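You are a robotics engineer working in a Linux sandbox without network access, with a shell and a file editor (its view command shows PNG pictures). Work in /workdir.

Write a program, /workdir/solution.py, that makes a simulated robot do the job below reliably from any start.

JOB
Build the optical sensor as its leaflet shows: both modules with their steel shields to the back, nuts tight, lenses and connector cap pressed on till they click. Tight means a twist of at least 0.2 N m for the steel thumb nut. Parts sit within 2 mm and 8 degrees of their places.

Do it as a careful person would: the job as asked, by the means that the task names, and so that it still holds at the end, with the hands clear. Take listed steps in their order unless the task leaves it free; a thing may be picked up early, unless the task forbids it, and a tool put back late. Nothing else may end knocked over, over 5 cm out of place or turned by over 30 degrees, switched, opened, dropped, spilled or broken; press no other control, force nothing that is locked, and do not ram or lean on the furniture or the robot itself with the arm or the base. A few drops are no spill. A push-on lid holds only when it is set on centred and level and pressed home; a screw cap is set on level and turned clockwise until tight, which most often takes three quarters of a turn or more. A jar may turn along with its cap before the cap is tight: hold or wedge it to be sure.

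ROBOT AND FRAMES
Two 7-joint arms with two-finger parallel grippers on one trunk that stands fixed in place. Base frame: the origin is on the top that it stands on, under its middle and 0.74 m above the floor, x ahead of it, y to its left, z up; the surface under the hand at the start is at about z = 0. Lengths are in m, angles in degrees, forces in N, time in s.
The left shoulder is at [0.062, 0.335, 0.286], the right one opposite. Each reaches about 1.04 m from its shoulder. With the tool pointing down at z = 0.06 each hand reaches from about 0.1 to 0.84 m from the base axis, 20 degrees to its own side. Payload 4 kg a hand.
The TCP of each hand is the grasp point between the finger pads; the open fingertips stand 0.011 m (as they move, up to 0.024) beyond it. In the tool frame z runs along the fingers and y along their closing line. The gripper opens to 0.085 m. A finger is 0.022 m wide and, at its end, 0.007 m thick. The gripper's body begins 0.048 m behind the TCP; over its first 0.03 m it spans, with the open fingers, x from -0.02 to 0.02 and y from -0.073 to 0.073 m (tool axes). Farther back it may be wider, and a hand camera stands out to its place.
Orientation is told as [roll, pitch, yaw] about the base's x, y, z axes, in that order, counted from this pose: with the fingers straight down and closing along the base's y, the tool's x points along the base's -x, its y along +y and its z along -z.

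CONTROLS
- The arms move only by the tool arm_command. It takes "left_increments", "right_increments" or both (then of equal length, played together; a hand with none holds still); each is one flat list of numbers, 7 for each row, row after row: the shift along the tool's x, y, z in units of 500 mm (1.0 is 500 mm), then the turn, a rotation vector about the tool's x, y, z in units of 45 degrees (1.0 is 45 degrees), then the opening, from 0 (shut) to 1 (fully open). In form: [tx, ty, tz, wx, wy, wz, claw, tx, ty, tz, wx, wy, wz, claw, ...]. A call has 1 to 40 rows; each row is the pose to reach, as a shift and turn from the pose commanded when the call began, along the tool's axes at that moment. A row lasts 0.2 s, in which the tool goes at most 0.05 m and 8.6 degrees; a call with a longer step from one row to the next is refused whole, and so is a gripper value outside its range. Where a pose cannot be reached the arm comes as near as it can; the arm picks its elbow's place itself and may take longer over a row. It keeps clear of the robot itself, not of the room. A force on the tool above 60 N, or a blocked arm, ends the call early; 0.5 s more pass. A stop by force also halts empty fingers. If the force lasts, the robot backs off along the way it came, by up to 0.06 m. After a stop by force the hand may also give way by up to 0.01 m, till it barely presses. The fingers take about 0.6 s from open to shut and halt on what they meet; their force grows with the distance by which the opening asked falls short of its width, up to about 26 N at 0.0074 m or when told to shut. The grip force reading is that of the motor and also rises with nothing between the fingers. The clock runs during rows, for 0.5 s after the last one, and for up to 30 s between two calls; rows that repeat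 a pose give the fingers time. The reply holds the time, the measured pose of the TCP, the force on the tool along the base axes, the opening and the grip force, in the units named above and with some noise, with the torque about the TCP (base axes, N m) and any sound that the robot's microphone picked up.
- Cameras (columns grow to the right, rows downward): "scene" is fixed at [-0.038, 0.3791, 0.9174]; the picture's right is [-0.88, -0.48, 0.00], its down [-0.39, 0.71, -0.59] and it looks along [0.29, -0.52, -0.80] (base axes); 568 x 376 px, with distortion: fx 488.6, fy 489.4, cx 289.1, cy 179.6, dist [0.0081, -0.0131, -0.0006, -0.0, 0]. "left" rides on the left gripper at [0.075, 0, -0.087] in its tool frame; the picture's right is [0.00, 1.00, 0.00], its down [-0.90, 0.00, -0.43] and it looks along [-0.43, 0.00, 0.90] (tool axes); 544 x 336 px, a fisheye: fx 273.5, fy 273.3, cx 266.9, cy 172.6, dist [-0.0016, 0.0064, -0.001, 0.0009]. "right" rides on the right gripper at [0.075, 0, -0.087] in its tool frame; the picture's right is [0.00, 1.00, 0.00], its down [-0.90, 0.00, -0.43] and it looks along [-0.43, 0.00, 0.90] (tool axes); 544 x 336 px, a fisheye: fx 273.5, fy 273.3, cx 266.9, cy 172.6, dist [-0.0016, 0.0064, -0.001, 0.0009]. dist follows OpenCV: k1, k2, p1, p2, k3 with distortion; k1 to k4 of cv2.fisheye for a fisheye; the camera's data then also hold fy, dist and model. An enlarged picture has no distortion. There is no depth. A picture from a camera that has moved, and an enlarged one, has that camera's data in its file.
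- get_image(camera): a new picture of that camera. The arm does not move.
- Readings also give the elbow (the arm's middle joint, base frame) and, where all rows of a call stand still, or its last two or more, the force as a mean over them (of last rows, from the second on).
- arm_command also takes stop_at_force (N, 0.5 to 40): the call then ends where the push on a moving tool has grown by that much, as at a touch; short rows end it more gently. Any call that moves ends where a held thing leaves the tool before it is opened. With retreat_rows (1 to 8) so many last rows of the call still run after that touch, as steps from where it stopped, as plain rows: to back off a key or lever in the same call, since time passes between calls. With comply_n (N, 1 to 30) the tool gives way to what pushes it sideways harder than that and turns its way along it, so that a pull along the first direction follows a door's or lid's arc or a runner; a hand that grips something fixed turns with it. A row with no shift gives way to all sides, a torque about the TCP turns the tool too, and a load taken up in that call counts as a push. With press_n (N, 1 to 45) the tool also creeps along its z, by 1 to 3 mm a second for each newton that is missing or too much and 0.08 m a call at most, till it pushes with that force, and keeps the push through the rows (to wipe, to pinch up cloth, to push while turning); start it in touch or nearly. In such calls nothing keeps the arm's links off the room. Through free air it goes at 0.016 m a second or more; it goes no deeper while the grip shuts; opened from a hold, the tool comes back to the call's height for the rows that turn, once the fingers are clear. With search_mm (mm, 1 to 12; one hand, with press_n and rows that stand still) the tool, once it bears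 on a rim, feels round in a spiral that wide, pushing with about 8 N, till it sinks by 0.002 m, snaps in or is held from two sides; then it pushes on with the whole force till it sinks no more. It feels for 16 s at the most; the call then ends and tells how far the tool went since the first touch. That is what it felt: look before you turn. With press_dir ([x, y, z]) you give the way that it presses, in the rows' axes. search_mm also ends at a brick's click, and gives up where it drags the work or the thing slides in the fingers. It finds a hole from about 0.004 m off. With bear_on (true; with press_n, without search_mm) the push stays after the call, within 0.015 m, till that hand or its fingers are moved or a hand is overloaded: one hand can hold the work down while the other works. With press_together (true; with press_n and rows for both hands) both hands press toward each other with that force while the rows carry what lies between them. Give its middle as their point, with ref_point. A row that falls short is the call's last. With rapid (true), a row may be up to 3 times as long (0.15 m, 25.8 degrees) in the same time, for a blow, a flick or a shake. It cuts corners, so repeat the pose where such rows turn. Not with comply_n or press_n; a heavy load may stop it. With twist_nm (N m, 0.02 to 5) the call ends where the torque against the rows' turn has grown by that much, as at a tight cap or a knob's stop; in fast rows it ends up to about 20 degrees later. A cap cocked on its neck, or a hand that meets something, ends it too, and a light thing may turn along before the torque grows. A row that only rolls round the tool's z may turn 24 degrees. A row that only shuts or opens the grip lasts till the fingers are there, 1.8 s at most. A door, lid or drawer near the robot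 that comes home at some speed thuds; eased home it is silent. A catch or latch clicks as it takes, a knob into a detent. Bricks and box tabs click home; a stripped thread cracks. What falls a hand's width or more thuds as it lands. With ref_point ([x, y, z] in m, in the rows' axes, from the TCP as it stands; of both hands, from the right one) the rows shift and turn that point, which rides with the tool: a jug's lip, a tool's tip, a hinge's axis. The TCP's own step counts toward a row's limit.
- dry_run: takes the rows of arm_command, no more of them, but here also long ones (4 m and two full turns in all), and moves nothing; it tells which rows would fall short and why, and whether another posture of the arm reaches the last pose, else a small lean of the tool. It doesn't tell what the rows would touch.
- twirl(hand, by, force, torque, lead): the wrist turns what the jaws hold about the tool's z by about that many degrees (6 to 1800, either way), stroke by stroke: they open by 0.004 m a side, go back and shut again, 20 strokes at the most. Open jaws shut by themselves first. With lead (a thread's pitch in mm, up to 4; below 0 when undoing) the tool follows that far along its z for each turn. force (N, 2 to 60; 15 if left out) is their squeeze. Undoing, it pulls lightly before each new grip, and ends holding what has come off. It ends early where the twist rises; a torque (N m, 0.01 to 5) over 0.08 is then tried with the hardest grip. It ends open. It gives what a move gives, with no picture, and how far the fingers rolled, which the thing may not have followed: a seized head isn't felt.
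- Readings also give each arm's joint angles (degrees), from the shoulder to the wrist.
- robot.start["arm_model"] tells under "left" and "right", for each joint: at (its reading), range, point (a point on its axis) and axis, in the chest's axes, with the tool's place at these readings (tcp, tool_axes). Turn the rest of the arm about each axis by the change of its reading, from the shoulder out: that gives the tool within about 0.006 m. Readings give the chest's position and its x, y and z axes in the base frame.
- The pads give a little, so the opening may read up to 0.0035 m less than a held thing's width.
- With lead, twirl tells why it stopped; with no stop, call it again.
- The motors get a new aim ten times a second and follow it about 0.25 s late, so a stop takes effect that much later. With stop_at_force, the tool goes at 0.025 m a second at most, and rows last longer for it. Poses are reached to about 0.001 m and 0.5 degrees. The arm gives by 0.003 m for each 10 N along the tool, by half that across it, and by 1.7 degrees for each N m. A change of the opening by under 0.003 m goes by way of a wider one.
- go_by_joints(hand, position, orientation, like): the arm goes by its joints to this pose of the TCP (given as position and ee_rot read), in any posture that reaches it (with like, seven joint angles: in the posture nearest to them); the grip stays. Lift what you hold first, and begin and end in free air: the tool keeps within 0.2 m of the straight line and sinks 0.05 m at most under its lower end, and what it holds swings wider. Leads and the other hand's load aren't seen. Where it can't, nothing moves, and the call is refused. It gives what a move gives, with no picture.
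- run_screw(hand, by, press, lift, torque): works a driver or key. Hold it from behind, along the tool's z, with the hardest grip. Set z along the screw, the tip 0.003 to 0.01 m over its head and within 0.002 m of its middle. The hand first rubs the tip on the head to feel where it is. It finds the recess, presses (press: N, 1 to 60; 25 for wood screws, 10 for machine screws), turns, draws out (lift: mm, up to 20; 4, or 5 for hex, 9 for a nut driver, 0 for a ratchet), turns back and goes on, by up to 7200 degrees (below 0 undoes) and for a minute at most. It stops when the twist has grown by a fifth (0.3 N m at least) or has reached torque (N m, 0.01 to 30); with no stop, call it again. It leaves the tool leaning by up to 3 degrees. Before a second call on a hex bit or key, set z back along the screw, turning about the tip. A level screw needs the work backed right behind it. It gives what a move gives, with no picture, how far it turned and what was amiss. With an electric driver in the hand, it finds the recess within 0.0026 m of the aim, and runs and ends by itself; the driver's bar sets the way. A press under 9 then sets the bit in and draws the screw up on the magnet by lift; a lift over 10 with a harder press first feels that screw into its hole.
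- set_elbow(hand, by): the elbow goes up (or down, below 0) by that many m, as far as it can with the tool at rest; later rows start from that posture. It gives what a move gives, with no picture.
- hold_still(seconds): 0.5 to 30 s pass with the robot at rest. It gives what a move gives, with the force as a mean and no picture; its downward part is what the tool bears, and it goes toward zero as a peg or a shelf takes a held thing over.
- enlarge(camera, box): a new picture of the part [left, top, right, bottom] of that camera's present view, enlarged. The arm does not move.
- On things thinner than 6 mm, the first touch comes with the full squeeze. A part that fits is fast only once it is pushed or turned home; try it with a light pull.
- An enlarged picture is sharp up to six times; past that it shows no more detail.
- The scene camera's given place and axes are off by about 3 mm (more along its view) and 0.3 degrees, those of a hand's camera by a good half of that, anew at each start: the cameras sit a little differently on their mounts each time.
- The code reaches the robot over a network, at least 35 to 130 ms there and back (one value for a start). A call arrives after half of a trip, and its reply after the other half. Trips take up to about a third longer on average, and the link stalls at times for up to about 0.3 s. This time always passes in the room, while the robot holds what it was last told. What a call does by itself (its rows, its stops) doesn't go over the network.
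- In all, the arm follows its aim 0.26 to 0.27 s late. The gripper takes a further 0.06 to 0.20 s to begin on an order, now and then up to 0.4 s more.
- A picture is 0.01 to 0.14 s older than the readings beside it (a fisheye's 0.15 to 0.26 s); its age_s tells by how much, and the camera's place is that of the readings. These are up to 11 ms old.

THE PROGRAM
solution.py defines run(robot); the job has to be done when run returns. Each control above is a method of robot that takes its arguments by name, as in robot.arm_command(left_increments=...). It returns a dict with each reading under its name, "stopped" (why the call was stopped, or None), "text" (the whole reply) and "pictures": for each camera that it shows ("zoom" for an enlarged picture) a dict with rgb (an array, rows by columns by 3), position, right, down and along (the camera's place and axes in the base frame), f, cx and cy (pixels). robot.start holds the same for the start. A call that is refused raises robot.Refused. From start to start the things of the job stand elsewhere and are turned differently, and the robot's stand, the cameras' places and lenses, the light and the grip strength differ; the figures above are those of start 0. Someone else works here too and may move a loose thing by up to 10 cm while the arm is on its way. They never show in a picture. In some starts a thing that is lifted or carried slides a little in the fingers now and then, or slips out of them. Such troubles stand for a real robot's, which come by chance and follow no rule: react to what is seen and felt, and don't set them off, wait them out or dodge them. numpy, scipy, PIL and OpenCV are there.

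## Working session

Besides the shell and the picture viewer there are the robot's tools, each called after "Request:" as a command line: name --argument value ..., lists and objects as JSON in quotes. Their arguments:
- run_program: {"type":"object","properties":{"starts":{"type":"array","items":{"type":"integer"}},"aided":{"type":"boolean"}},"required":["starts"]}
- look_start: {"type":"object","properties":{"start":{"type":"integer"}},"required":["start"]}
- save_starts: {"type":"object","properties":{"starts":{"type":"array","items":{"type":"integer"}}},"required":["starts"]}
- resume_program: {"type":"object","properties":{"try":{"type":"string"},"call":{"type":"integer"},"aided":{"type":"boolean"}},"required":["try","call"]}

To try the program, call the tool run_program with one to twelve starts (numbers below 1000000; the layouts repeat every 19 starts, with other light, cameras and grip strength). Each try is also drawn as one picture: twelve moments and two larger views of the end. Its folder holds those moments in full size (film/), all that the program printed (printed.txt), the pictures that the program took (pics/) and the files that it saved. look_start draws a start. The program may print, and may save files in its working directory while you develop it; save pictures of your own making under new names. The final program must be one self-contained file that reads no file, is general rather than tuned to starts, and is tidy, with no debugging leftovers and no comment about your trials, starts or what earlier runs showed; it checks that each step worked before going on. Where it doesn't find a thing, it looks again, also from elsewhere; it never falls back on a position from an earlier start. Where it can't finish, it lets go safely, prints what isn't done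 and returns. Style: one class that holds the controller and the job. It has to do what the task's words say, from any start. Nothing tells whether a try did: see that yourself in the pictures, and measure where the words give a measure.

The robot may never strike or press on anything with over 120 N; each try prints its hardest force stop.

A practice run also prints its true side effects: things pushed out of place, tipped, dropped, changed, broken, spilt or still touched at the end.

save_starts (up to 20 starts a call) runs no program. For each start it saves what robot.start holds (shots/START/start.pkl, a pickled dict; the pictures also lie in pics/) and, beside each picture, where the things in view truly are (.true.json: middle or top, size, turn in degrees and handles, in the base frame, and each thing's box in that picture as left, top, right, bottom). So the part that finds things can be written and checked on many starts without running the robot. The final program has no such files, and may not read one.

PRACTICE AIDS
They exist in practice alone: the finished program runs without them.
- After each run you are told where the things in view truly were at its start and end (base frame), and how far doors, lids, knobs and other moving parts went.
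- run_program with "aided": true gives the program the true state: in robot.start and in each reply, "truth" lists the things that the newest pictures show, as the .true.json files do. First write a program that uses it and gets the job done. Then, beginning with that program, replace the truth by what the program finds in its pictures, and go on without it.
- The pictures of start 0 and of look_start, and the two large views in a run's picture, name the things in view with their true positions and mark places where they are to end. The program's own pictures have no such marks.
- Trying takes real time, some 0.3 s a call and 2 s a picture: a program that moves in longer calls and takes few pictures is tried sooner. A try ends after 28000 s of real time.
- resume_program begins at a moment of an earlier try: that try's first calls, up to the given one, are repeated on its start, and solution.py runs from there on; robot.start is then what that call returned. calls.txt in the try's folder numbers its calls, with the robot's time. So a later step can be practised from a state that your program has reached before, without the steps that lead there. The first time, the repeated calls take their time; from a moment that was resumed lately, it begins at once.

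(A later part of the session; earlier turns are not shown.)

```bash
cd /workdir && cat src/b_parts.py
```

```text
# ---------------------------------------------------------------- the things of the job
# Each frame lies in the middle of its part's underside. On the base, x points to the connector and y to the back.

def part(bounds, colour, marks, seat=(0, 0, 0), entry=0, tips=0, turns=(0, 180), alike=360):
    """bounds: a box round it; marks: outlines that show, as (corners, colour, side of the colour); seat: its place
    on the base; entry: the height at which it may first touch on the way there; tips: the fingertips' height on it;
    turns: how the hand may stand to the base to set it in, best first; alike: the turn after which it looks the same.
    """
    return SimpleNamespace(bounds=bounds, colour=colour, marks=marks, seat=shift(*np.array(seat) * MM),
                           entry=entry * MM, tips=tips * MM, turns=turns, alike=alike)


def module(colour, x):
    marks = [(box(-7.2, 7.2, -12.75, 12.75, 0.6, 6.8), colour, 1), (box(-5.5, 5.5, 2.1, 11.1, 7.7, 8.7), colour, -1),
             (disc(0, -4, 2.7, 8.6), colour, -1)]
    return part(box(-7.5, 7.5, -13, 13, 0, 9), colour, marks, (x, 0, 20), 25, 3.2, (0, 180, 90, 270))


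def nut(x):
    marks = [(disc(0, 0, 11.9, 15), "light", 0), (disc(0, 0, 3.8, 15), "light", -1)]
    return part(box(-12.2, 12.2, -12.2, 12.2, 0, 15), "hole", marks, (x, 0, 42.6), 57, 4, range(0, 360, 30), 15)


def lens(colour, x):
    glass = disc(0, 0, 8.8, 17.3)
    marks = [(np.r_[disc(0, 0, 11.7, 2.4, 14.1), disc(0, 0, 11.3, 17)], colour, 1), (glass, colour, -1), (glass, "black", 1)]
    return part(box(-12, 12, -12, 12, 0, 18), colour, marks, (x, 0, 39.3), 45, 7, alike=15)


PARTS = {
    "base": part(box(-64, 103, -28, 28, 0, 58), "blue",
                 [(box(-63.7, 63.7, -27.7, 27.7, 1.2, 7.2), "blue", 1), (box(55, 102.7, -14.7, 14.7, 1.2, 7.2), "blue", 1),
                  (np.r_[disc(88, 0, 9.1, 8, 12), disc(88, 0, 5.7, 20)], "blue", -1),
                  (box(-35, 35, -19, 19, 12), "light", 1)], tips=1),
    "gasket": part(box(-64, 64, -28, 28, 0, 5), "orange", [(box(-64, 64, -27.9, 27.9, 1.5, 5), "orange", 1)],
                   (0, 0, 8), 57, 0.7, alike=180),
    "board": part(box(-36, 36, -20, 20, 0, 12), "green",
                  [(box(-36, 36, -20, 20, 8), "green", 1), (box(-25, -13, -10, 10, 8.3), "red", 1),
                   (box(13, 25, -10, 10, 8.3), "yellow", 1)], (0, 0, 12), 22, 2),
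    "red module": module("red", -19),
    "yellow module": module("yellow", 19),
    "baffle": part(box(-4, 4, -16.5, 16.5, 0, 17), "black", [(box(-3.7, 3.7, -16.2, 16.2, 0, 16.5), "black", 1)],
                   (0, 0, 20), 29, 11, (90, 270, 0, 180), 180),
    "hood": part(box(-64, 64, -28, 28, 0, 30), "blue",
                 [(box(-64, 64, -28, 28, 1, 30), "blue", 1), (disc(-19, 0, 15, 30.2), "red", 1),
                  (disc(19, 0, 15, 30.2), "yellow", 1)], (0, 0, 13), 57, 12),
    "first nut": nut(-52),
    "second nut": nut(52),
    "red lens": lens("red", -19),
    "yellow lens": lens("yellow", 19),
    "cap": part(box(-10, 10, -10, 10, 0, 17), "black",
                [(np.r_[disc(0, 0, 9.6, 0, 14.5), disc(0, 0, 8, 17)], "black", 1)], (88, 0, 11.1), 21, 7, alike=15),
}
REST = box(-56, 56, -31, 31, 0, 10)

# The leaflet's frame lies under the middle of its lower edge; it is known by its figure "from above".
FACE = turn("x", 61.5)
LEAFLET = part(box(-212, 212, -40, 306, -150, 4), "blue",
               [(apply(FACE, corners), colour, 1) for corners, colour in (
                   (box(8, 148, 19, 82, 0), "blue"), (box(140, 190, 34, 67, 0), "blue"),
                   (disc(57, 50, 16, 0), "red"), (disc(99, 50, 16, 0), "yellow"))])


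def turned_like(part, pose, other):
    """A part's pose, with such turns as don't show chosen nearest to another pose."""
    yaw = yaw_of(np.linalg.inv(pose) @ other)
    return pose @ turn("z", yaw if part.alike < 90 else round(yaw / part.alike) * part.alike)


def apart(part, pose, other):
    """How far a part's corners lie apart in two poses, at most."""
    corners = apply(turned_like(part, pose, other), part.bounds)
    return np.linalg.norm(corners - apply(other, part.bounds), axis=1).max()


def stack_marks(names, shown=PARTS):
    """The marks of some of the parts that are built together, in the base's frame, with the boxes that cover them."""
    marks = []
    for name in names:
        part = PARTS[name]
        cover = apply(part.seat, part.bounds[[0, -1]]) + np.array([(0.5, 0.5, 0), (-0.5, -0.5, -1.5)]) * MM
        marks = [(*mark, cover) for mark in marks if not np.all((mark[0] > cover[0]) & (mark[0] < cover[1]))]
        marks += [(apply(part.seat, corners), colour, sign) for corners, colour, sign in part.marks if name in shown]
    return marks


# ---------------------------------------------------------------- finding things

PATCH_LEVELS = {"black": (0.4, 0.55), "hole": (0.06,)}


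def holes(view):
    """How much darker each pixel is than the darkest spot of a nut's face round it."""
    radius = int(0.0075 * view["f"] * -view["pose"][2, 2] / view["pose"][2, 3]) + 1
    ring = cv2.circle(np.zeros((2 * radius + 1,) * 2, np.uint8), (radius, radius), radius, 1)
    return cv2.erode(view["maps"]["light"], ring) - view["maps"]["light"]


def footprint(view, pixels, height):
    """Middle, sides (the longer first) and heading of the least rectangle round pixels, cast on a level plane."""
    middle, sides, heading = cv2.minAreaRect(np.float32(on_plane(view, pixels, height)[:, :2] / MM))
    return np.array(middle) * MM, np.sort(sides)[::-1] * MM, heading + 90 * (sides[0] < sides[1])


def patches(view, colour):
    """The outlines of a picture's patches of a colour, in pixels."""
    amount = holes(view) if colour == "hole" else view["maps"][colour]
    for least in PATCH_LEVELS.get(colour, (0.1, 0.22)):
        mask = cv2.morphologyEx(np.uint8(amount > least), cv2.MORPH_CLOSE, np.ones((5, 5), np.uint8))
        for contour in cv2.findContours(mask, cv2.RETR_LIST, cv2.CHAIN_APPROX_NONE)[0]:
            if len(contour) > 5:
                yield contour[:, 0]


def guesses(view, part, level, possible=lambda point: True):
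    """Poses on a level in which a part would show as one of the picture's patches of its colour."""
    body = np.vstack([corners for corners, colour, sign in part.marks if colour == part.colour and sign > 0]
                     or [part.marks[-1][0]])
    height = level + body[:, 2].mean()
    found = []
    for pixels in patches(view, part.colour):
        middle, sides, heading = footprint(view, pixels, height)
        if not 0.4 < sides[0] / np.ptp(body[:, :2], axis=0).max() < 2 or not possible(np.r_[middle, height]):
            continue
        for yaw in heading + np.arange(0, part.alike, 45 if part.alike == 180 else 90):
            pose = flat(*middle, level, yaw)
            for _ in range(2):
                own_middle, own_sides, _ = footprint(view, project(view, apply(pose, body))[0], height)
                pose = shift(*middle - own_middle) @ pose
            if np.all(np.abs(sides - own_sides) < 0.25 * own_sides + 4 * MM) and not any(
                    apart(part, pose, other) < 3 * MM for other in found):
                found.append(pose)
    return found


def wall_foot(view):
    """The y of the dark line along which the table meets the wall on the right."""
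    ys = np.arange(-0.36, -0.86, -0.002)
    grid = np.array([[(x, y, 0) for y in ys] for x in np.linspace(0.25, 0.55, 30)])
    light = np.percentile(np.nan_to_num(sample(view["maps"]["light"], project(view, grid)[0])), 75, axis=0)
    dip = np.minimum(light[:-16], light[16:]) - light[8:-8]
    return ys[8 + np.argmax(dip)] if dip.max() > 0.15 else ys[-1]
```

```bash
cd /workdir && cat src/c_arm.py
```

```text
# ---------------------------------------------------------------- arms

SIDE = {"left": 1, "right": -1}
JOINT_SIGNS = {"left": np.array([-1, 1, 1, 1, 1, 1, 1]), "right": np.array([1, 1, -1, 1, -1, 1, -1])}
UPPER_ARM, FOREARM, HAND_LENGTH = 0.4208, 0.3143, 0.3095
FULL_OPENING = 0.085
DOWN = turn("y", 180)
CAMERA = shift(0.075, 0, -0.087) @ turn("y", -25.5) @ turn("z", 90)
PALM = np.array([(0, 0, -70, 40), (0, 0, -110, 45), (0, 0, -160, 47), (0, 0, -220, 47), (0, 0, -280, 47),
                 (-48, 0, -105, 26), (60, 25, -165, 25), (60, -25, -165, 25), (80, 0, -95, 26)]) * MM


def shoulder(hand):
    return shift(0.06, 0.33 * SIDE[hand], 0.286)


def arm_frames(hand, angles):
    """Poses of the shoulder, the elbow, the wrist and the tool."""
    a = angles
    elbow = shoulder(hand) @ turn("z", a[0]) @ turn("y", a[1]) @ turn("z", a[2]) @ shift(z=UPPER_ARM)
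    wrist = elbow @ turn("y", a[3]) @ turn("z", a[4]) @ shift(z=FOREARM)
    tool = wrist @ turn("y", a[5]) @ turn("z", a[6] + 180) @ shift(z=HAND_LENGTH)
    return shoulder(hand), elbow, wrist, tool


def arm_angles(hand, tool):
    """Joint angles that reach a pose with the elbow straight up; None if it is out of reach."""
    x, y, z = (tool @ shift(z=-HAND_LENGTH))[:3, 3] - shoulder(hand)[:3, 3]
    reach = np.linalg.norm([x, y, z])
    if not 0.255 < reach < 0.72:
        return None
    heading = np.degrees(np.arctan2(y, x))
    bend = np.degrees(np.arccos((reach ** 2 - UPPER_ARM ** 2 - FOREARM ** 2) / (2 * UPPER_ARM * FOREARM)))
    lean = np.degrees(np.arccos(z / reach)
                      - np.arccos((UPPER_ARM ** 2 + reach ** 2 - FOREARM ** 2) / (2 * UPPER_ARM * reach)))
    rest = turn("y", -lean - bend) @ turn("z", -heading) @ tool @ turn("z", 180)
    angles = np.degrees([np.arctan2(rest[1, 2], rest[0, 2]), np.arccos(np.clip(rest[2, 2], -1, 1)),
                         np.arctan2(rest[2, 1], -rest[2, 0])])
    if abs(heading) > 165 or abs(angles[0]) > 80 or not 8 < angles[1] < 114.5 or abs(angles[2]) > 168:
        return None
    return np.r_[heading, lean, 0, bend, angles]


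def parked(hand, heading=10, lean=8):
    """A posture high over the table, from which the hand's camera overlooks it."""
    return np.array([-heading * SIDE[hand], lean, 0, 55 - lean, 0, 114, 0], float)


def fingertip(opening):
    """How far the fingertips stand beyond the TCP."""
    return np.sqrt(0.0575 ** 2 - (min(opening, FULL_OPENING) / 2 - 0.0055) ** 2) - 0.0332


def hand_balls(opening):
    """Balls (x, y, z, radius) that cover the hand, in the tool frame."""
    half, tip = opening / 2 / MM, fingertip(opening) / MM
    finger = np.array([(6, half + 4.5, tip - 5, 6), (-6, half + 4.5, tip - 5, 6), (0, half + 8, tip - 18, 11),
                       (0, half + 11, tip - 35, 13), (0, half + 19, tip - 55, 16), (0, 50, -60, 18)]) * MM
    return np.r_[finger, finger * (1, -1, 1, 1), PALM]


def moved(pose, balls):
    return np.c_[apply(pose, balls[:, :3]), balls[:, 3]]


def arm_balls(hand, angles, carried):
    """Balls that cover an arm from its upper arm on, with those that it carries."""
    start, elbow, wrist, tool = arm_frames(hand, angles)
    centres = np.r_[np.linspace(start[:3, 3], elbow[:3, 3], 7)[3:-1], np.linspace(elbow[:3, 3], wrist[:3, 3], 6)]
    return np.r_[np.c_[centres, np.full(len(centres), 0.055)], moved(tool, carried)]


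def solid(pose, corners, radius=0.0):
    """A box round the corners, grown by a radius."""
    return np.linalg.inv(pose), corners.min(0), corners.max(0), radius


def gaps(balls, solids):
    """For each ball, its distance from the nearest solid."""
    nearest = np.full(len(balls), np.inf)
    for inverse, low, high, radius in solids:
        local = apply(inverse, balls[:, :3])
        nearest = np.minimum(nearest, np.linalg.norm(local - np.clip(local, low, high), axis=1) - radius)
    return nearest - balls[:, 3]


STAND = [solid(shift(), box(0, 0, 0, 0, -50, 10), 0.058), solid(shift(), box(-40, 55, -10, 10, 40, 110), 0.022),
         solid(shift(0, 0, 0.05) @ turn("y", -20), box(0, 0, 0, 0, 0, 1000), 0.03),
         *(solid(shoulder(hand), box(0, 0, 0, 0, -286, 40), 0.055) for hand in SIDE)]


def parked_solids(hand):
    _, elbow, wrist, tool = arm_frames(hand, parked(hand))
    return [solid(elbow, box(0, 0, 0, 0, -420, 0), 0.065), solid(wrist, box(0, 0, 0, 0, -315, 0), 0.065),
            solid(tool, box(0, 60, 0, 0, -310, -25), 0.06)]


def part_balls(part):
    """Balls that cover a part, in its own frame."""
    low, high = part.bounds.min(0), part.bounds.max(0)
    radius = max(0.6 * high[2], 0.009)
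    lines = [np.linspace(a + min(0.7 * radius, (b - a) / 2), b - min(0.7 * radius, (b - a) / 2),
                         int(np.ceil((b - a) / radius / 1.5))) for a, b in zip(low[:2], high[:2])]
    return np.array([(x, y, radius, radius) for x in lines[0] for y in lines[1]])


def grasp(part, yaw, tilt=0):
    """The tool's pose in a part's frame, and the part's width between the fingers."""
    width = np.ptp(part.bounds, axis=0)[0 if yaw % 180 == 90 and part.alike > 90 else 1]
    corner = 0.011 * np.sin(np.radians(abs(tilt)))
    tips = max(part.tips, corner + MM) if tilt else part.tips
    return (shift(0.4 * part.bounds[:, 0].mean(), 0, tips) @ turn("z", yaw) @ DOWN @ turn("y", tilt)
            @ shift(z=-fingertip(width))), width
```

```bash
cd /workdir && sed -n 1,330p src/d_job.py
```

```text
# ---------------------------------------------------------------- the job

CARRY = 0.07  # what the hand moves over the table keeps this high
CLEARANCE = 0.003
GOOD_FIT = 0.62
TRIES = 3
TILTS = (15, -15, 28, -28, 40, -40)
OVERLOOKS = ((10, 8), (28, -8), (18, 22))
WIDE_LOOKS = ((0.5, 0.05, 0.3), (0.25, 0.28, 0.33))
CLOSE_LOOKS = tuple((x, y, 0.19) for x in (0.11, 0.39) for y in (0.42, 0.13, -0.15)) + ((0.15, -0.36, 0.17),)
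LARGE_PARTS = ("base", "hood", "gasket", "board")
SLIDING = np.array([0.004, 0.001, 0.002, 0.01, 0.1, 0.01])
SEATED = np.array([0.0015, 0.0015, 1e-5, 1e-5, 1e-5, 0.01])
NUT_TORQUE = 0.3


def hover(pose):
    return shift(z=CARRY - pose[2, 3]) @ pose


class SensorBuilder:
    """Builds the sensor with one hand at a time, while the other is parked high up.

    A step that goes wrong raises RuntimeError; the part is then looked for and the step tried again.
    """

    def __init__(self, robot):
        self.robot = robot
        self.reading = robot.start
        self.heard = ""
        self.hand = "left"
        self.aim = self.tool()
        self.opening = FULL_OPENING
        self.mounts = {}
        self.room = list(STAND)
        self.leaflet = []
        self.rest = []
        self.places = {}
        self.lost = set()
        self.built = ["base"]
        self.held = None
        self.grip = None

    # ------------------------------------------------------------ readings and moves

    def call(self, control, **arguments):
        reply = getattr(self.robot, control)(**arguments)
        if "left_position" in reply:
            self.reading = reply
        self.heard += f" {reply.get('heard') or ''}"
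        return reply

    def tool(self):
        pose = shift(*self.reading[self.hand + "_position"])
        pose[:3, :3] = Rotation.from_euler("xyz", self.reading[self.hand + "_ee_rot"], degrees=True).as_matrix()
        return pose @ DOWN

    def angles(self, hand):
        return np.array(self.reading[hand + "_joint angles"]) * JOINT_SIGNS[hand]

    def width(self):
        return self.reading[self.hand + "_gripper_width"]

    def move(self, pose, pace=0.02, **stops):
        """Goes straight to a pose, by pace (m) a row; tells whether something stopped it."""
        step = between(self.aim, pose)
        count = int(np.clip(np.ceil(max(np.linalg.norm(step[:3]) / pace, np.linalg.norm(step[3:]) / pace / 5)), 1, 40))
        scaled = np.r_[step[:3] / 0.5, np.degrees(step[3:]) / 45]
        rows = [np.r_[scaled * (k + 1) / count, self.opening / FULL_OPENING] for k in range(count)]
        stopped = self.call("arm_command", **{self.hand + "_increments": np.ravel(rows).tolist()}, **stops)["stopped"]
        if stopped:
            done = between(self.aim, self.tool())[:3] @ step[:3] / max(step[:3] @ step[:3], 1e-9)
            pose = self.aim @ twist(step * np.clip(done, 0, 1))
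        self.aim = pose
        self.check_hold()
        return bool(stopped)

    def set_opening(self, opening):
        self.opening = min(opening, FULL_OPENING)
        self.move(self.aim)

    def check_hold(self):
        if self.held and (self.width() < 0.003 or "left the tool" in (self.reading["stopped"] or "")):
            name, self.held = self.held, None
            self.lost.add(name)
            raise RuntimeError(f"the {name} has left the fingers")

    def swing(self, angles):
        """Goes to a posture by the joints."""
        pose = arm_frames(self.hand, angles)[3]
        reply = self.call("go_by_joints", hand=self.hand, position=pose[:3, 3].tolist(),
                          orientation=Rotation.from_matrix((pose @ DOWN)[:3, :3]).as_euler("xyz", True).tolist(),
                          like=(angles * JOINT_SIGNS[self.hand]).tolist())
        self.aim = self.tool() if reply["stopped"] else pose
        self.check_hold()
        if reply["stopped"]:
            raise RuntimeError(f"the arm was stopped: {reply['stopped']}")

    def travel(self, angles):
        """Goes to a posture by a way that is clear of all that is known."""
        for stop in self.route(self.angles(self.hand), angles):
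            self.swing(stop)

    def park(self):
        self.travel(parked(self.hand))
        self.set_opening(0)

    def use(self, hand):
        if hand != self.hand:
            self.park()
            self.hand = hand
            self.aim = arm_frames(hand, parked(hand))[3]

    # ------------------------------------------------------------ clear ways

    def obstacles(self, hand, *left_out):
        other = "left" if hand == "right" else "right"
        things = [solid(pose, PARTS[name].bounds) for name, pose in self.places.items() if name not in left_out]
        return self.room + self.leaflet + self.rest + parked_solids(other) + things

    def carried(self):
        if not self.held:
            return hand_balls(self.opening)
        return np.r_[hand_balls(self.width()), moved(self.grip, part_balls(PARTS[self.held]))]

    def route(self, start, goal):
        """The postures by which the arm gets from one posture to another soonest, clear of all that is known."""
        hand, carried, solids = self.hand, self.carried(), self.obstacles(self.hand, self.held)

        def gap(postures):
            return gaps(np.vstack([arm_balls(hand, angles, carried) for angles in postures]), solids).min()

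        def clear(a, b):
            postures = np.linspace(a, b, 3 + int(np.abs(b - a)[:6].max() / 1.5 + abs(b[6] - a[6]) / 10))
            track = np.array([arm_frames(hand, angles)[3][:3, 3] for angles in postures])
            stray = np.linalg.norm(track - np.linspace(track[0], track[-1], len(track)), axis=1).max()
            return (stray < 0.15 and track[:, 2].min() > min(track[[0, -1], 2]) - 0.005
                    and gap(postures) > min(2 * CLEARANCE, gap([a, b]) - MM))

        if clear(start, goal):
            return [goal]
        stops = [arm_angles(hand, shift(z=rise) @ arm_frames(hand, end)[3])
                 for end in (start, goal) for rise in (0.03, 0.1, 0.2)]
        for heading, reach, height in itertools.product(np.linspace(start[0], goal[0], 5), (0.3, 0.41, 0.52, 0.62),
                                                        (0.125, 0.2, 0.34)):
            angles = arm_angles(hand, shoulder(hand) @ turn("z", heading) @ shift(reach, 0, height - 0.286)
                                @ turn("z", 180) @ DOWN)
            if angles is not None:
                stops += [np.r_[angles[:6], roll] for roll in np.linspace(start[6], goal[6], 3)]
        stops = np.array([start, goal] + [a for a in stops if a is not None and gap([a]) > 3 * CLEARANCE])
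        steps = np.abs(stops[:, None] - stops)
        cost = 25 + steps.max(2) + 0.3 * steps[..., :6].sum(2)
        checked = set()
        for _ in range(1500):
            before = dijkstra(cost, indices=0, return_predecessors=True)[1]
            way = [1]
            while before[way[0]] >= 0:
                way.insert(0, before[way[0]])
            if len(way) == 1:
                break
            for a, b in zip(way, way[1:]):
                if (a, b) not in checked and not clear(stops[a], stops[b]):
                    cost[a, b] = cost[b, a] = 0
                    break
                checked.add((a, b))
            else:
                return stops[way[1:]]
        raise RuntimeError("the arm has no clear way")

    def approach(self, hand, pose, hold, opening, solids):
        """The posture from which a hand can go straight down to its hold on a part in a pose, or None."""
        postures = [arm_angles(hand, at @ hold) for at in (pose, hover(pose))]
        if postures[0] is None or postures[1] is None or abs(postures[0][6] - postures[1][6]) > 90:
            return None
        balls = np.vstack([arm_balls(hand, angles, hand_balls(opening)) for angles in postures])
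        return postures[1] if gaps(balls, solids).min() > CLEARANCE else None

    # ------------------------------------------------------------ looking

    def look(self, points, hand=None):
        """An enlarged picture of the region round some points."""
        hand = hand or self.hand
        lens = self.robot.start["pictures"][hand]
        tool = self.tool() if hand == self.hand else arm_frames(hand, self.angles(hand))[3]
        local = apply(np.linalg.inv(tool @ CAMERA), points)
        aside = np.linalg.norm(local[:, :2], axis=1, keepdims=True) + 1e-9
        pixels = local[:, :2] / aside * np.arctan2(aside, local[:, 2:]) * lens["f"] + (lens["cx"], lens["cy"])
        size = np.array(lens["rgb"].shape[1::-1])
        middle = np.clip((pixels.min(0) + pixels.max(0)) / 2, 45, size - 45)
        half = np.maximum(np.ptp(pixels, axis=0) / 2, 45)
        corners = np.clip([middle - half, middle + half], 0, size)
        picture = self.call("enlarge", camera=hand, box=corners.astype(int).ravel().tolist())["pictures"]["zoom"]
        pose = shift(*picture["position"])
        pose[:3, :3] = Rotation.from_matrix(np.c_[picture["right"], picture["down"], picture["along"]]).as_matrix()
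        own = self.carried() if hand == self.hand else hand_balls(0)
        return {"pose": pose @ self.mounts.get(hand, shift()), "f": picture["f"],
                "least": 0.6, "slack": (0.8 if hand in self.mounts else 1.5) * MM,
                "centre": np.array([picture["cx"], picture["cy"]]), "maps": colour_maps(picture["rgb"]),
                "balls": moved(tool, np.delete(own, np.argmax(own[:, 0] * (own[:, 2] < -0.09)), 0))}

    def look_at(self, pose, corners, margin=0.012):
        self.call("hold_still", seconds=0.5)
        low, high = (corners.min(0) - margin) / MM, (corners.max(0) + margin) / MM
        return self.look(apply(pose, box(low[0], high[0], low[1], high[1], *corners[[0, -1], 2] / MM)))

    def overlook(self, regions, ahead):
        """Pictures of regions (x, y to the camera's own side, radius) of the table, from both hands."""
        return [self.look(disc(0, 0, radius / MM, 0) + (x + ahead, y * SIDE[hand], 0), hand)
                for hand in SIDE for x, y, radius in regions]

    def sightings(self, view, name, known):
        """Where a picture shows a part, clear of the things known, each time as (score, name, pose)."""
        solids = self.leaflet + [solid(pose, PARTS[other].bounds) for other, pose in known.items()]

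        def possible(point):
            ray = np.linspace(point, view["pose"][:3, 3], 100)
            return (-0.1 < point[0] < 0.68 and abs(point[1]) < 0.72 and in_sight(view, ray[:1])[0]
                    and gaps(np.c_[ray, np.full(100, 0.003)], solids).min() > 0)

        if name == "base":
            top = PARTS[next(top for top in ("hood", "gasket", "base") if top in self.built)]
            starts = [(0, pose @ turn("z", yaw) @ np.linalg.inv(top.seat))
                      for pose in guesses(view, top, top.seat[2, 3], possible) for yaw in range(0, 360, top.alike)]
        else:
            levels = ((0, REST[-1, 2]), (0.1, 0)) if name == "gasket" else ((0, 0),)
            starts = [(doubt, pose) for doubt, level in levels for pose in guesses(view, PARTS[name], level, possible)]
        marks = stack_marks(self.built) if name == "base" else PARTS[name].marks
        fits = [(doubt, *fit(view, marks, pose)) for doubt, pose in starts]
        return [(score - doubt, name, pose) for doubt, pose, score in fits if score > GOOD_FIT]

    def recognise(self, views, names, known):
        """Adds to the things known those parts that the pictures show best."""
        seen = [sighting for view in views for name in names if name not in known
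                for sighting in self.sightings(view, name, known)]
        for _, name, pose in sorted(seen, key=lambda sighting: -sighting[0]):
            solids = [solid(place, PARTS[other].bounds) for other, place in known.items()]
            if name not in known and gaps(np.array([[*pose[:3, 3], 0.005]]), solids)[0] > 0:
                known[name] = pose

    def find_room(self, views):
        """Finds the leaflet, behind which the hands have no business, and the wall on the right."""
        fits = [fit(view, LEAFLET.marks, pose) for view in views for pose in guesses(view, LEAFLET, 0)]
        pose, score = max(fits, key=lambda found: found[1], default=(None, 0))
        if score > GOOD_FIT:
            wall = wall_foot(self.look(disc(350, -600, 280, 0), "right"))
            self.leaflet = [solid(pose @ FACE, LEAFLET.bounds, 0.012)]
            self.room += [solid(pose, box(-2000, 2000, 190, 500, 0, 2000)),
                          solid(shift(y=wall), box(-2000, 2000, -500, 0, 0, 2000), 0.02)]

    def survey(self, wanted):
        """Looks over the table with both hands, from one posture after another, till the wanted parts are found."""
        loose = ["base"] + [name for name in PARTS if name not in self.built]
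        known = {}
        self.park()
        for count, posture in enumerate(OVERLOOKS):
            if count:
                self.stand(*posture)
            self.call("hold_still", seconds=0.5)
            wide, close = (self.overlook(regions, 0.06 * count) for regions in (WIDE_LOOKS, CLOSE_LOOKS))
            if not self.leaflet:
                self.find_room(wide + close)
            self.recognise(wide + close, [name for name in loose if name in LARGE_PARTS], known)
            self.recognise(close, [name for name in loose if name not in LARGE_PARTS], known)
            if self.leaflet and all(name in known for name in wanted):
                break
        if count:
            self.stand(*OVERLOOKS[0])
        for name, pose in known.items():
            self.note(name, pose)
        missing = [name for name in wanted if name not in known] + ["leaflet"] * (not self.leaflet)
        if missing:
            raise RuntimeError("not found: " + ", ".join(missing))

    def stand(self, heading, lean):
        """Brings both arms to a posture high over the table."""
        for self.hand in SIDE:
            self.swing(parked(self.hand, heading, lean))
            self.set_opening(0)

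    def note(self, name, pose):
        self.places[name] = pose
        self.lost.discard(name)
        if name == "gasket" and abs(pose[2, 3] - REST[-1, 2]) < MM:
            self.rest = [solid(shift(z=-pose[2, 3]) @ pose, REST)]

    def spot(self, name, margin=0.02):
        """Measures a part anew from close by; gives how far it lies from where it was thought to be."""
        part, before = PARTS[name], self.places[name]
        view = self.look_at(before, part.bounds, margin)
        if name == "base":
            view.update(least=0.3, slack=1.5 * MM)
        pose, score = fit(view, stack_marks(self.built) if name == "base" else part.marks, before)
        if score < 0.8:
            others = {other: place for other, place in self.places.items() if other != name}
            score, _, pose = max([(score, name, pose)] + self.sightings(view, name, others), key=lambda s: s[0])
        if score < GOOD_FIT:
            self.lost.add(name)
            raise RuntimeError(f"the {name} isn't where it was")
        self.note(name, turned_like(part, pose, before))
        return apart(part, pose, before)

    def calibrate(self):
        """Finds how the hand's camera really sits, from pictures of the base taken from several sides and heights."""
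        self.set_opening(FULL_OPENING)
        base, solids, marks = self.places["base"], self.obstacles(self.hand), stack_marks(self.built)
        stands = []
        for yaw in range(0, 360, 15):
            pose = base @ flat(0.015, 0, 0.09, yaw) @ DOWN @ shift(-0.015)
            angles = arm_angles(self.hand, pose)
            if angles is not None and gaps(arm_balls(self.hand, angles, self.carried()), solids).min() > 3 * CLEARANCE:
                stands.append(angles)
        if not stands:
            raise RuntimeError("the hand can't get over the base")
        views = []
        for roll in (-105, 0, 105):
            self.travel(min(stands, key=lambda angles: abs(angles[6] - roll)))
            if not views:
                self.spot("base")
                base = self.places["base"]
            for rise in (0, 0.1):
                if rise:
                    self.move(shift(z=rise) @ self.aim, 0.04)
                views.append(self.look_at(base, PARTS["base"].bounds))
        mount, self.places["base"], score = fit_mount(views, marks, base)
        if score < GOOD_FIT:
            raise RuntimeError("the pictures of the base don't agree")
        self.mounts[self.hand] = mount
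```

```bash
cd /workdir && sed -n 330,640p src/d_job.py
```

```text
    # ------------------------------------------------------------ planning

    def seat(self, name):
        return self.places["base"] @ PARTS[name].seat

    def settings(self, hand, name):
        """The ways in which a hand can set a part in, each as (rank, hold, width, posture over the seat)."""
        part, seat, solids = PARTS[name], self.seat(name), self.obstacles(hand, name, "base")
        ways = []
        for rank, yaw in enumerate(part.turns):
            hold, width = grasp(part, yaw)
            angles = self.approach(hand, seat, hold, width + 0.008, solids)
            if angles is not None:
                ways.append((rank // 2, hold, width, angles))
        if "nut" in name:
            sweep = np.vstack([moved(seat @ hold, hand_balls(0.04)) for hold, _ in (grasp(part, y) for y in part.turns)])
            clear = gaps(sweep, solids).min() > CLEARANCE
            ways = [(2 * (hand == "right"), *way[1:]) for way in ways if clear and 0 < way[3][6] < 100]
        return ways

    def best_plan(self, name, pose, settings):
        """The quickest way to take a part from a pose to its seat, as (hand, part's pose, hold, width), or None."""
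        part, plans = PARTS[name], []
        for hand in SIDE:
            solids = self.obstacles(hand, name)
            for (rank, hold, width, end), yaw in itertools.product(settings[hand], range(0, 360, max(part.alike, 30))):
                start = self.approach(hand, pose @ turn("z", yaw), hold, width + 0.016, solids)
                if start is not None:
                    time = np.abs(start - self.angles(hand)).max() + 1.5 * np.abs(end - start).max()
                    time += 200 * rank + 150 * (hand != self.hand) + 400 * (hand not in self.mounts)
                    plans.append((time, (hand, pose @ turn("z", yaw), hold, width)))
        return min(plans, key=lambda plan: plan[0], default=(0, None))[1]

    def plan(self, name):
        return self.best_plan(name, self.places[name], {hand: self.settings(hand, name) for hand in SIDE})

    def free_spots(self, name, near):
        """Poses on the table with room round them for a part, those near a point and with much room first."""
        part, balls = PARTS[name], part_balls(PARTS[name])
        spots = [flat(x, y, 0, yaw) for x in np.arange(0.14, 0.5, 0.02) for y in np.arange(-0.3, 0.31, 0.02)
                 for yaw in range(0, part.alike, 30)]
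        room = gaps(np.vstack([moved(spot, balls) for spot in spots]), self.obstacles(self.hand, name))
        room = room.reshape(len(spots), -1).min(1)
        cost = np.linalg.norm(np.array(spots)[:, :2, 3] - near[:2], axis=1) - 6 * np.minimum(room, 0.045)
        return [spots[k] for k in np.argsort(cost) if room[k] > 0.015]

    def holds(self, name, tilts):
        """The ways in which a part can be taken where it lies, each as (hand, hold, width)."""
        part = PARTS[name]
        yaws = range(0, 360, 20 if part.alike < 90 else 90)
        return [(hand, hold, width) for hand in SIDE for hold, width in (grasp(part, y, t) for y in yaws for t in tilts)
                if width < 0.075 and self.approach(hand, self.places[name], hold, width + 0.016,
                                                   self.obstacles(hand, name)) is not None]

    def ferry_plan(self, name, spots, serves):
        """A way to bring a part to the first of some spots that serves, as (hand, hold, width, spot), or None."""
        part = PARTS[name]
        for tilts in ((0,), TILTS[:2], TILTS[2:4], TILTS[4:]):
            holds = self.holds(name, tilts)
            for spot in spots if holds else ():
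                ways = []
                for (hand, hold, width), yaw in itertools.product(holds, range(0, 360, max(part.alike, 90))):
                    end = self.approach(hand, spot @ turn("z", yaw), hold, width + 0.01, self.obstacles(hand, name))
                    if end is not None:
                        start = arm_angles(hand, hover(self.places[name]) @ hold)
                        ways.append((np.abs(end - start).max() + 100 * (hand != self.hand) + width / MM,
                                     (hand, hold, width, spot @ turn("z", yaw))))
                if ways and serves(spot):
                    return min(ways, key=lambda way: way[0])[1]
        return None

    def awkward_parts(self, base):
        """How many loose parts would have to be moved first with the base in a pose; many if one can't go in."""
        before, self.places["base"] = self.places["base"], base
        count = 0
        for name in (name for name in self.places if name not in self.built):
            settings = {hand: self.settings(hand, name) for hand in SIDE}
            count += 20 if not any(settings.values()) else self.best_plan(name, self.places[name], settings) is None
        self.places["base"] = before
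        return count

    def base_plan(self):
        """A way to bring the bare base to where the hands can serve it better, or None if it stands well."""
        now = self.awkward_parts(self.places["base"])
        if now < 2:
            return None
        spots = [spot for spot in self.free_spots("base", np.array([0.33, 0]))[:200]
                 if self.ferry_plan("base", [spot], lambda _: True)][:24]
        counts = [self.awkward_parts(spot) for spot in spots]
        better = [spots[k] for k in np.argsort(counts, kind="stable") if counts[k] <= now - 2]
        return self.ferry_plan("base", better, lambda _: True)

    # ------------------------------------------------------------ handling

    def pick(self, name, hand, hold, width):
        part = PARTS[name]
        self.use(hand)
        self.set_opening(width + 0.016)
        self.travel(arm_angles(hand, hover(self.places[name]) @ hold))
        if self.spot(name) > 0.015:
            raise RuntimeError(f"the {name} lies elsewhere")
        target = self.places[name] @ hold
        self.move(hover(self.places[name]) @ hold)
        above = shift(z=min(part.bounds[-1, 2] + 0.006, 0.03)) @ target
        if self.move(above, 0.005, stop_at_force=5) or self.move(target, 0.002, stop_at_force=4) and (
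                self.tool()[2, 3] > target[2, 3] + 1.5 * MM):
            raise RuntimeError(f"the fingers met something on the way to the {name}")
        if self.spot(name, 0.008) > 0.004:
            raise RuntimeError(f"the {name} has moved")
        self.set_opening(0)
        if not -4 * MM < self.width() - width < 2.5 * MM:
            self.set_opening(width + 0.016)
            raise RuntimeError(f"the fingers didn't close on the {name} as they should")
        offset = np.linalg.inv(hold) @ np.linalg.inv(self.places[name]) @ self.tool()
        self.held, self.grip = name, shift(-offset[0, 3], 0, -offset[2, 3]) @ np.linalg.inv(hold)
        self.move(shift(z=0.01) @ self.aim, 0.005)
        self.move(hover(self.aim @ self.grip) @ np.linalg.inv(self.grip))

    def release(self):
        self.held = None
        self.set_opening(self.width() + 0.009)
        self.rise()

    def rise(self):
        """Takes the empty hand straight up, clear of the parts."""
        height = CARRY + 0.025 - self.aim[2, 3]
        if height > MM:
            self.move(shift(z=min(height, 0.01)) @ self.aim, 0.005)
            self.move(shift(z=CARRY + 0.025 - self.aim[2, 3]) @ self.aim)

    def put_down(self, spot):
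        name = self.held
        self.travel(arm_angles(self.hand, hover(spot) @ np.linalg.inv(self.grip)))
        self.measure_grip()
        target = spot @ np.linalg.inv(self.grip)
        if not self.move(shift(z=0.012) @ target, 0.005, stop_at_force=5):
            self.move(shift(z=-0.003) @ target, 0.0015, stop_at_force=3)
        if self.tool()[2, 3] > target[2, 3] + 0.007:
            self.room.append(solid(spot, PARTS[name].bounds))
            raise RuntimeError(f"something is in the way of the {name}")
        self.release()
        self.note(name, spot)
        self.spot(name)

    def ferry(self, name, way):
        if way is None:
            raise RuntimeError(f"no hand can get at the {name}")
        self.pick(name, *way[:3])
        self.put_down(way[3])

    def give_up_hold(self):
        """Sets what the hand holds down on a free spot."""
        name, hold = self.held, np.linalg.inv(self.grip)
        solids = self.obstacles(self.hand, name)
        self.move(hover(self.aim @ self.grip) @ hold)
        for spot in self.free_spots(name, self.aim[:2, 3]):
            for yaw in range(0, 360, max(PARTS[name].alike, 60)):
                if self.approach(self.hand, spot @ turn("z", yaw), hold, self.width() + 0.01, solids) is not None:
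                    return self.put_down(spot @ turn("z", yaw))
        raise RuntimeError(f"there is no free spot for the {name}")

    def measure_grip(self):
        """Measures how the held part sits in the fingers now; tells whether it shows there."""
        part, tool = PARTS[self.held], self.tool()
        view = dict(self.look_at(tool @ self.grip, part.bounds, 0.006), balls=np.zeros((0, 4)))
        tool = self.tool()
        pose, score = fit(view, part.marks, tool @ self.grip, SLIDING, (4, 3, 2, 1.5, 1, 1), tool)
        if score > 0.5:
            self.grip = np.linalg.inv(tool) @ pose
        return score > 0.5

    def measure_seat(self, name):
        """A part's seat, as the parts right round it show it; the gasket lies too loosely to tell."""
        view = self.look_at(self.seat(name), PARTS[name].bounds, 0.012 if name in LARGE_PARTS else 0.02)
        marks = stack_marks(self.built, [other for other in self.built if other != "gasket"])
        return fit(view, marks, self.places["base"], SEATED, (2.5, 1.5, 1, 1), self.seat(name))[0] @ PARTS[name].seat

    def bring_over(self, name):
        """Carries a part to the base, measures its seat and the hold, and gives the tool's pose at the seat."""
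        hold, solids = np.linalg.inv(self.grip), self.obstacles(self.hand, name)
        ahead = {"gasket": [], "hood": [], "board": [(-0.055, 0)]}.get(name, [(-0.04, 0)])
        stands = [arm_angles(self.hand, hover(self.seat(name)) @ hold @ shift(*offset))
                  for offset in ahead + [(0, 0.095), (0, -0.095), (0, 0)]]
        stands = [angles for angles in stands if angles is not None
                  and gaps(arm_balls(self.hand, angles, self.carried()), solids).min() > 2 * CLEARANCE]
        if not stands:
            raise RuntimeError("the hand can't get over the base")
        self.travel(stands[0])
        if self.spot("base") > 0.015:
            raise RuntimeError("the base has moved")
        seat = self.measure_seat(name)
        self.move(hover(seat) @ hold)
        if not self.measure_grip() or self.grip[2, 2] > -np.cos(np.radians(12)):
            raise RuntimeError(f"the {name} has slid too far in the fingers")
        return seat @ np.linalg.inv(self.grip)

    def lower(self, name, target, forces):
        """Lowers the held part into its seat, pushing harder step by step; gives how high it stays above it."""
        part = PARTS[name]
        entry = shift(z=part.entry + 2 * MM - part.seat[2, 3]) @ target
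        if not self.move(entry, 0.004, stop_at_force=4):
            for force in forces:
                self.move(shift(z=target[2, 3] - self.aim[2, 3] - 0.0004 * force - MM) @ self.aim, 0.0015,
                          stop_at_force=force)
                if self.is_home(name, target):
                    break
        return self.tool()[2, 3] - target[2, 3]

    def is_home(self, name, target):
        if name == "cap" or "lens" in name:
            return self.heard.rfind("snap") > self.heard.rfind("pop")
        return self.tool()[2, 3] - target[2, 3] < (8 if "nut" in name else 3 if "module" in name else 2) * MM

    def tighten(self, name):
        """Runs the held nut down its stud till the twist tells that it is tight."""
        hold, self.held = np.linalg.inv(self.grip), None
        for torque in (NUT_TORQUE,) * 3 + (0.23,):
            reply = self.call("twirl", hand=self.hand, by=900, force=15, torque=torque, lead=1.0)
            if "twist" in (reply["stopped"] or ""):
                break
        self.aim, self.opening = self.tool(), self.width()
        height = self.aim[2, 3] - (self.seat(name) @ hold)[2, 3]
        self.rise()
        self.move(shift(z=0.03) @ self.aim)
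        if "twist" not in (reply["stopped"] or "") or height > 3 * MM:
            raise RuntimeError(f"the {name} didn't come tight")

    def inspect(self, name):
        """Makes sure by a picture that a part sits in its place."""
        part = PARTS[name]
        view = self.look_at(self.places["base"], PARTS["base"].bounds)
        base, score = fit(view, stack_marks(self.built + [name]), self.places["base"])
        pose, own_score = fit(view, part.marks, base @ part.seat)
        if min(score, own_score) < 0.45 or np.linalg.norm((pose - base @ part.seat)[:2, 3]) > 2 * MM:
            raise RuntimeError(f"the {name} doesn't show in its place")
        self.places["base"] = base
        self.built.append(name)

    def mount(self, name):
        """Takes a part from where it lies and builds it in."""
        if self.lost & {name, "base"}:
            self.survey([name, "base"])
        if self.built == ["base"]:
            way = self.base_plan()
            if way:
                self.ferry("base", way)
        plan = self.plan(name)
        if plan is None:
            settings = {hand: self.settings(hand, name) for hand in SIDE}
            self.ferry(name, self.ferry_plan(name, self.free_spots(name, self.places[name][:2, 3]),
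                                             lambda spot: self.best_plan(name, spot, settings)))
            plan = self.plan(name)
        if plan is None:
            raise RuntimeError(f"no hand can bring the {name} to its place")
        hand, self.places[name], hold, width = plan
        if hand not in self.mounts:
            self.use(hand)
            self.calibrate()
        self.pick(name, hand, hold, width)
        for _ in range(3):
            target = self.bring_over(name)
            self.heard = ""
            self.lower(name, target, (8, 14, 20) if name == "cap" or "lens" in name else (4, 9))
            if self.is_home(name, target):
                break
            self.move(hover(self.aim @ self.grip) @ np.linalg.inv(self.grip), 0.005)
        else:
            raise RuntimeError(f"the {name} doesn't go in")
        del self.places[name]
        if "nut" in name:
            self.tighten(name)
        else:
            self.release()
        self.inspect(name)

    def clear_hand(self):
        if self.held:
            self.give_up_hold()
        self.rise()

    def attempt(self, step, *arguments):
        """Tries a step till it works; tells whether it did."""
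        for _ in range(TRIES):
            try:
                self.clear_hand()
                step(*arguments)
                return True
            except (RuntimeError, self.robot.Refused) as trouble:
                print(f"Setback: {trouble}")
        return False

    def build(self):
        self.stand(*OVERLOOKS[0])
        if self.attempt(self.survey, list(PARTS)):
            for name in list(PARTS)[1:]:
                if not self.attempt(self.mount, name):
                    break
        self.attempt(self.park)
        missing = [name for name in PARTS if name not in self.built]
        print("Not built in: " + ", ".join(missing) if missing else "The sensor is built.")


def run(robot):
    SensorBuilder(robot).build()
```

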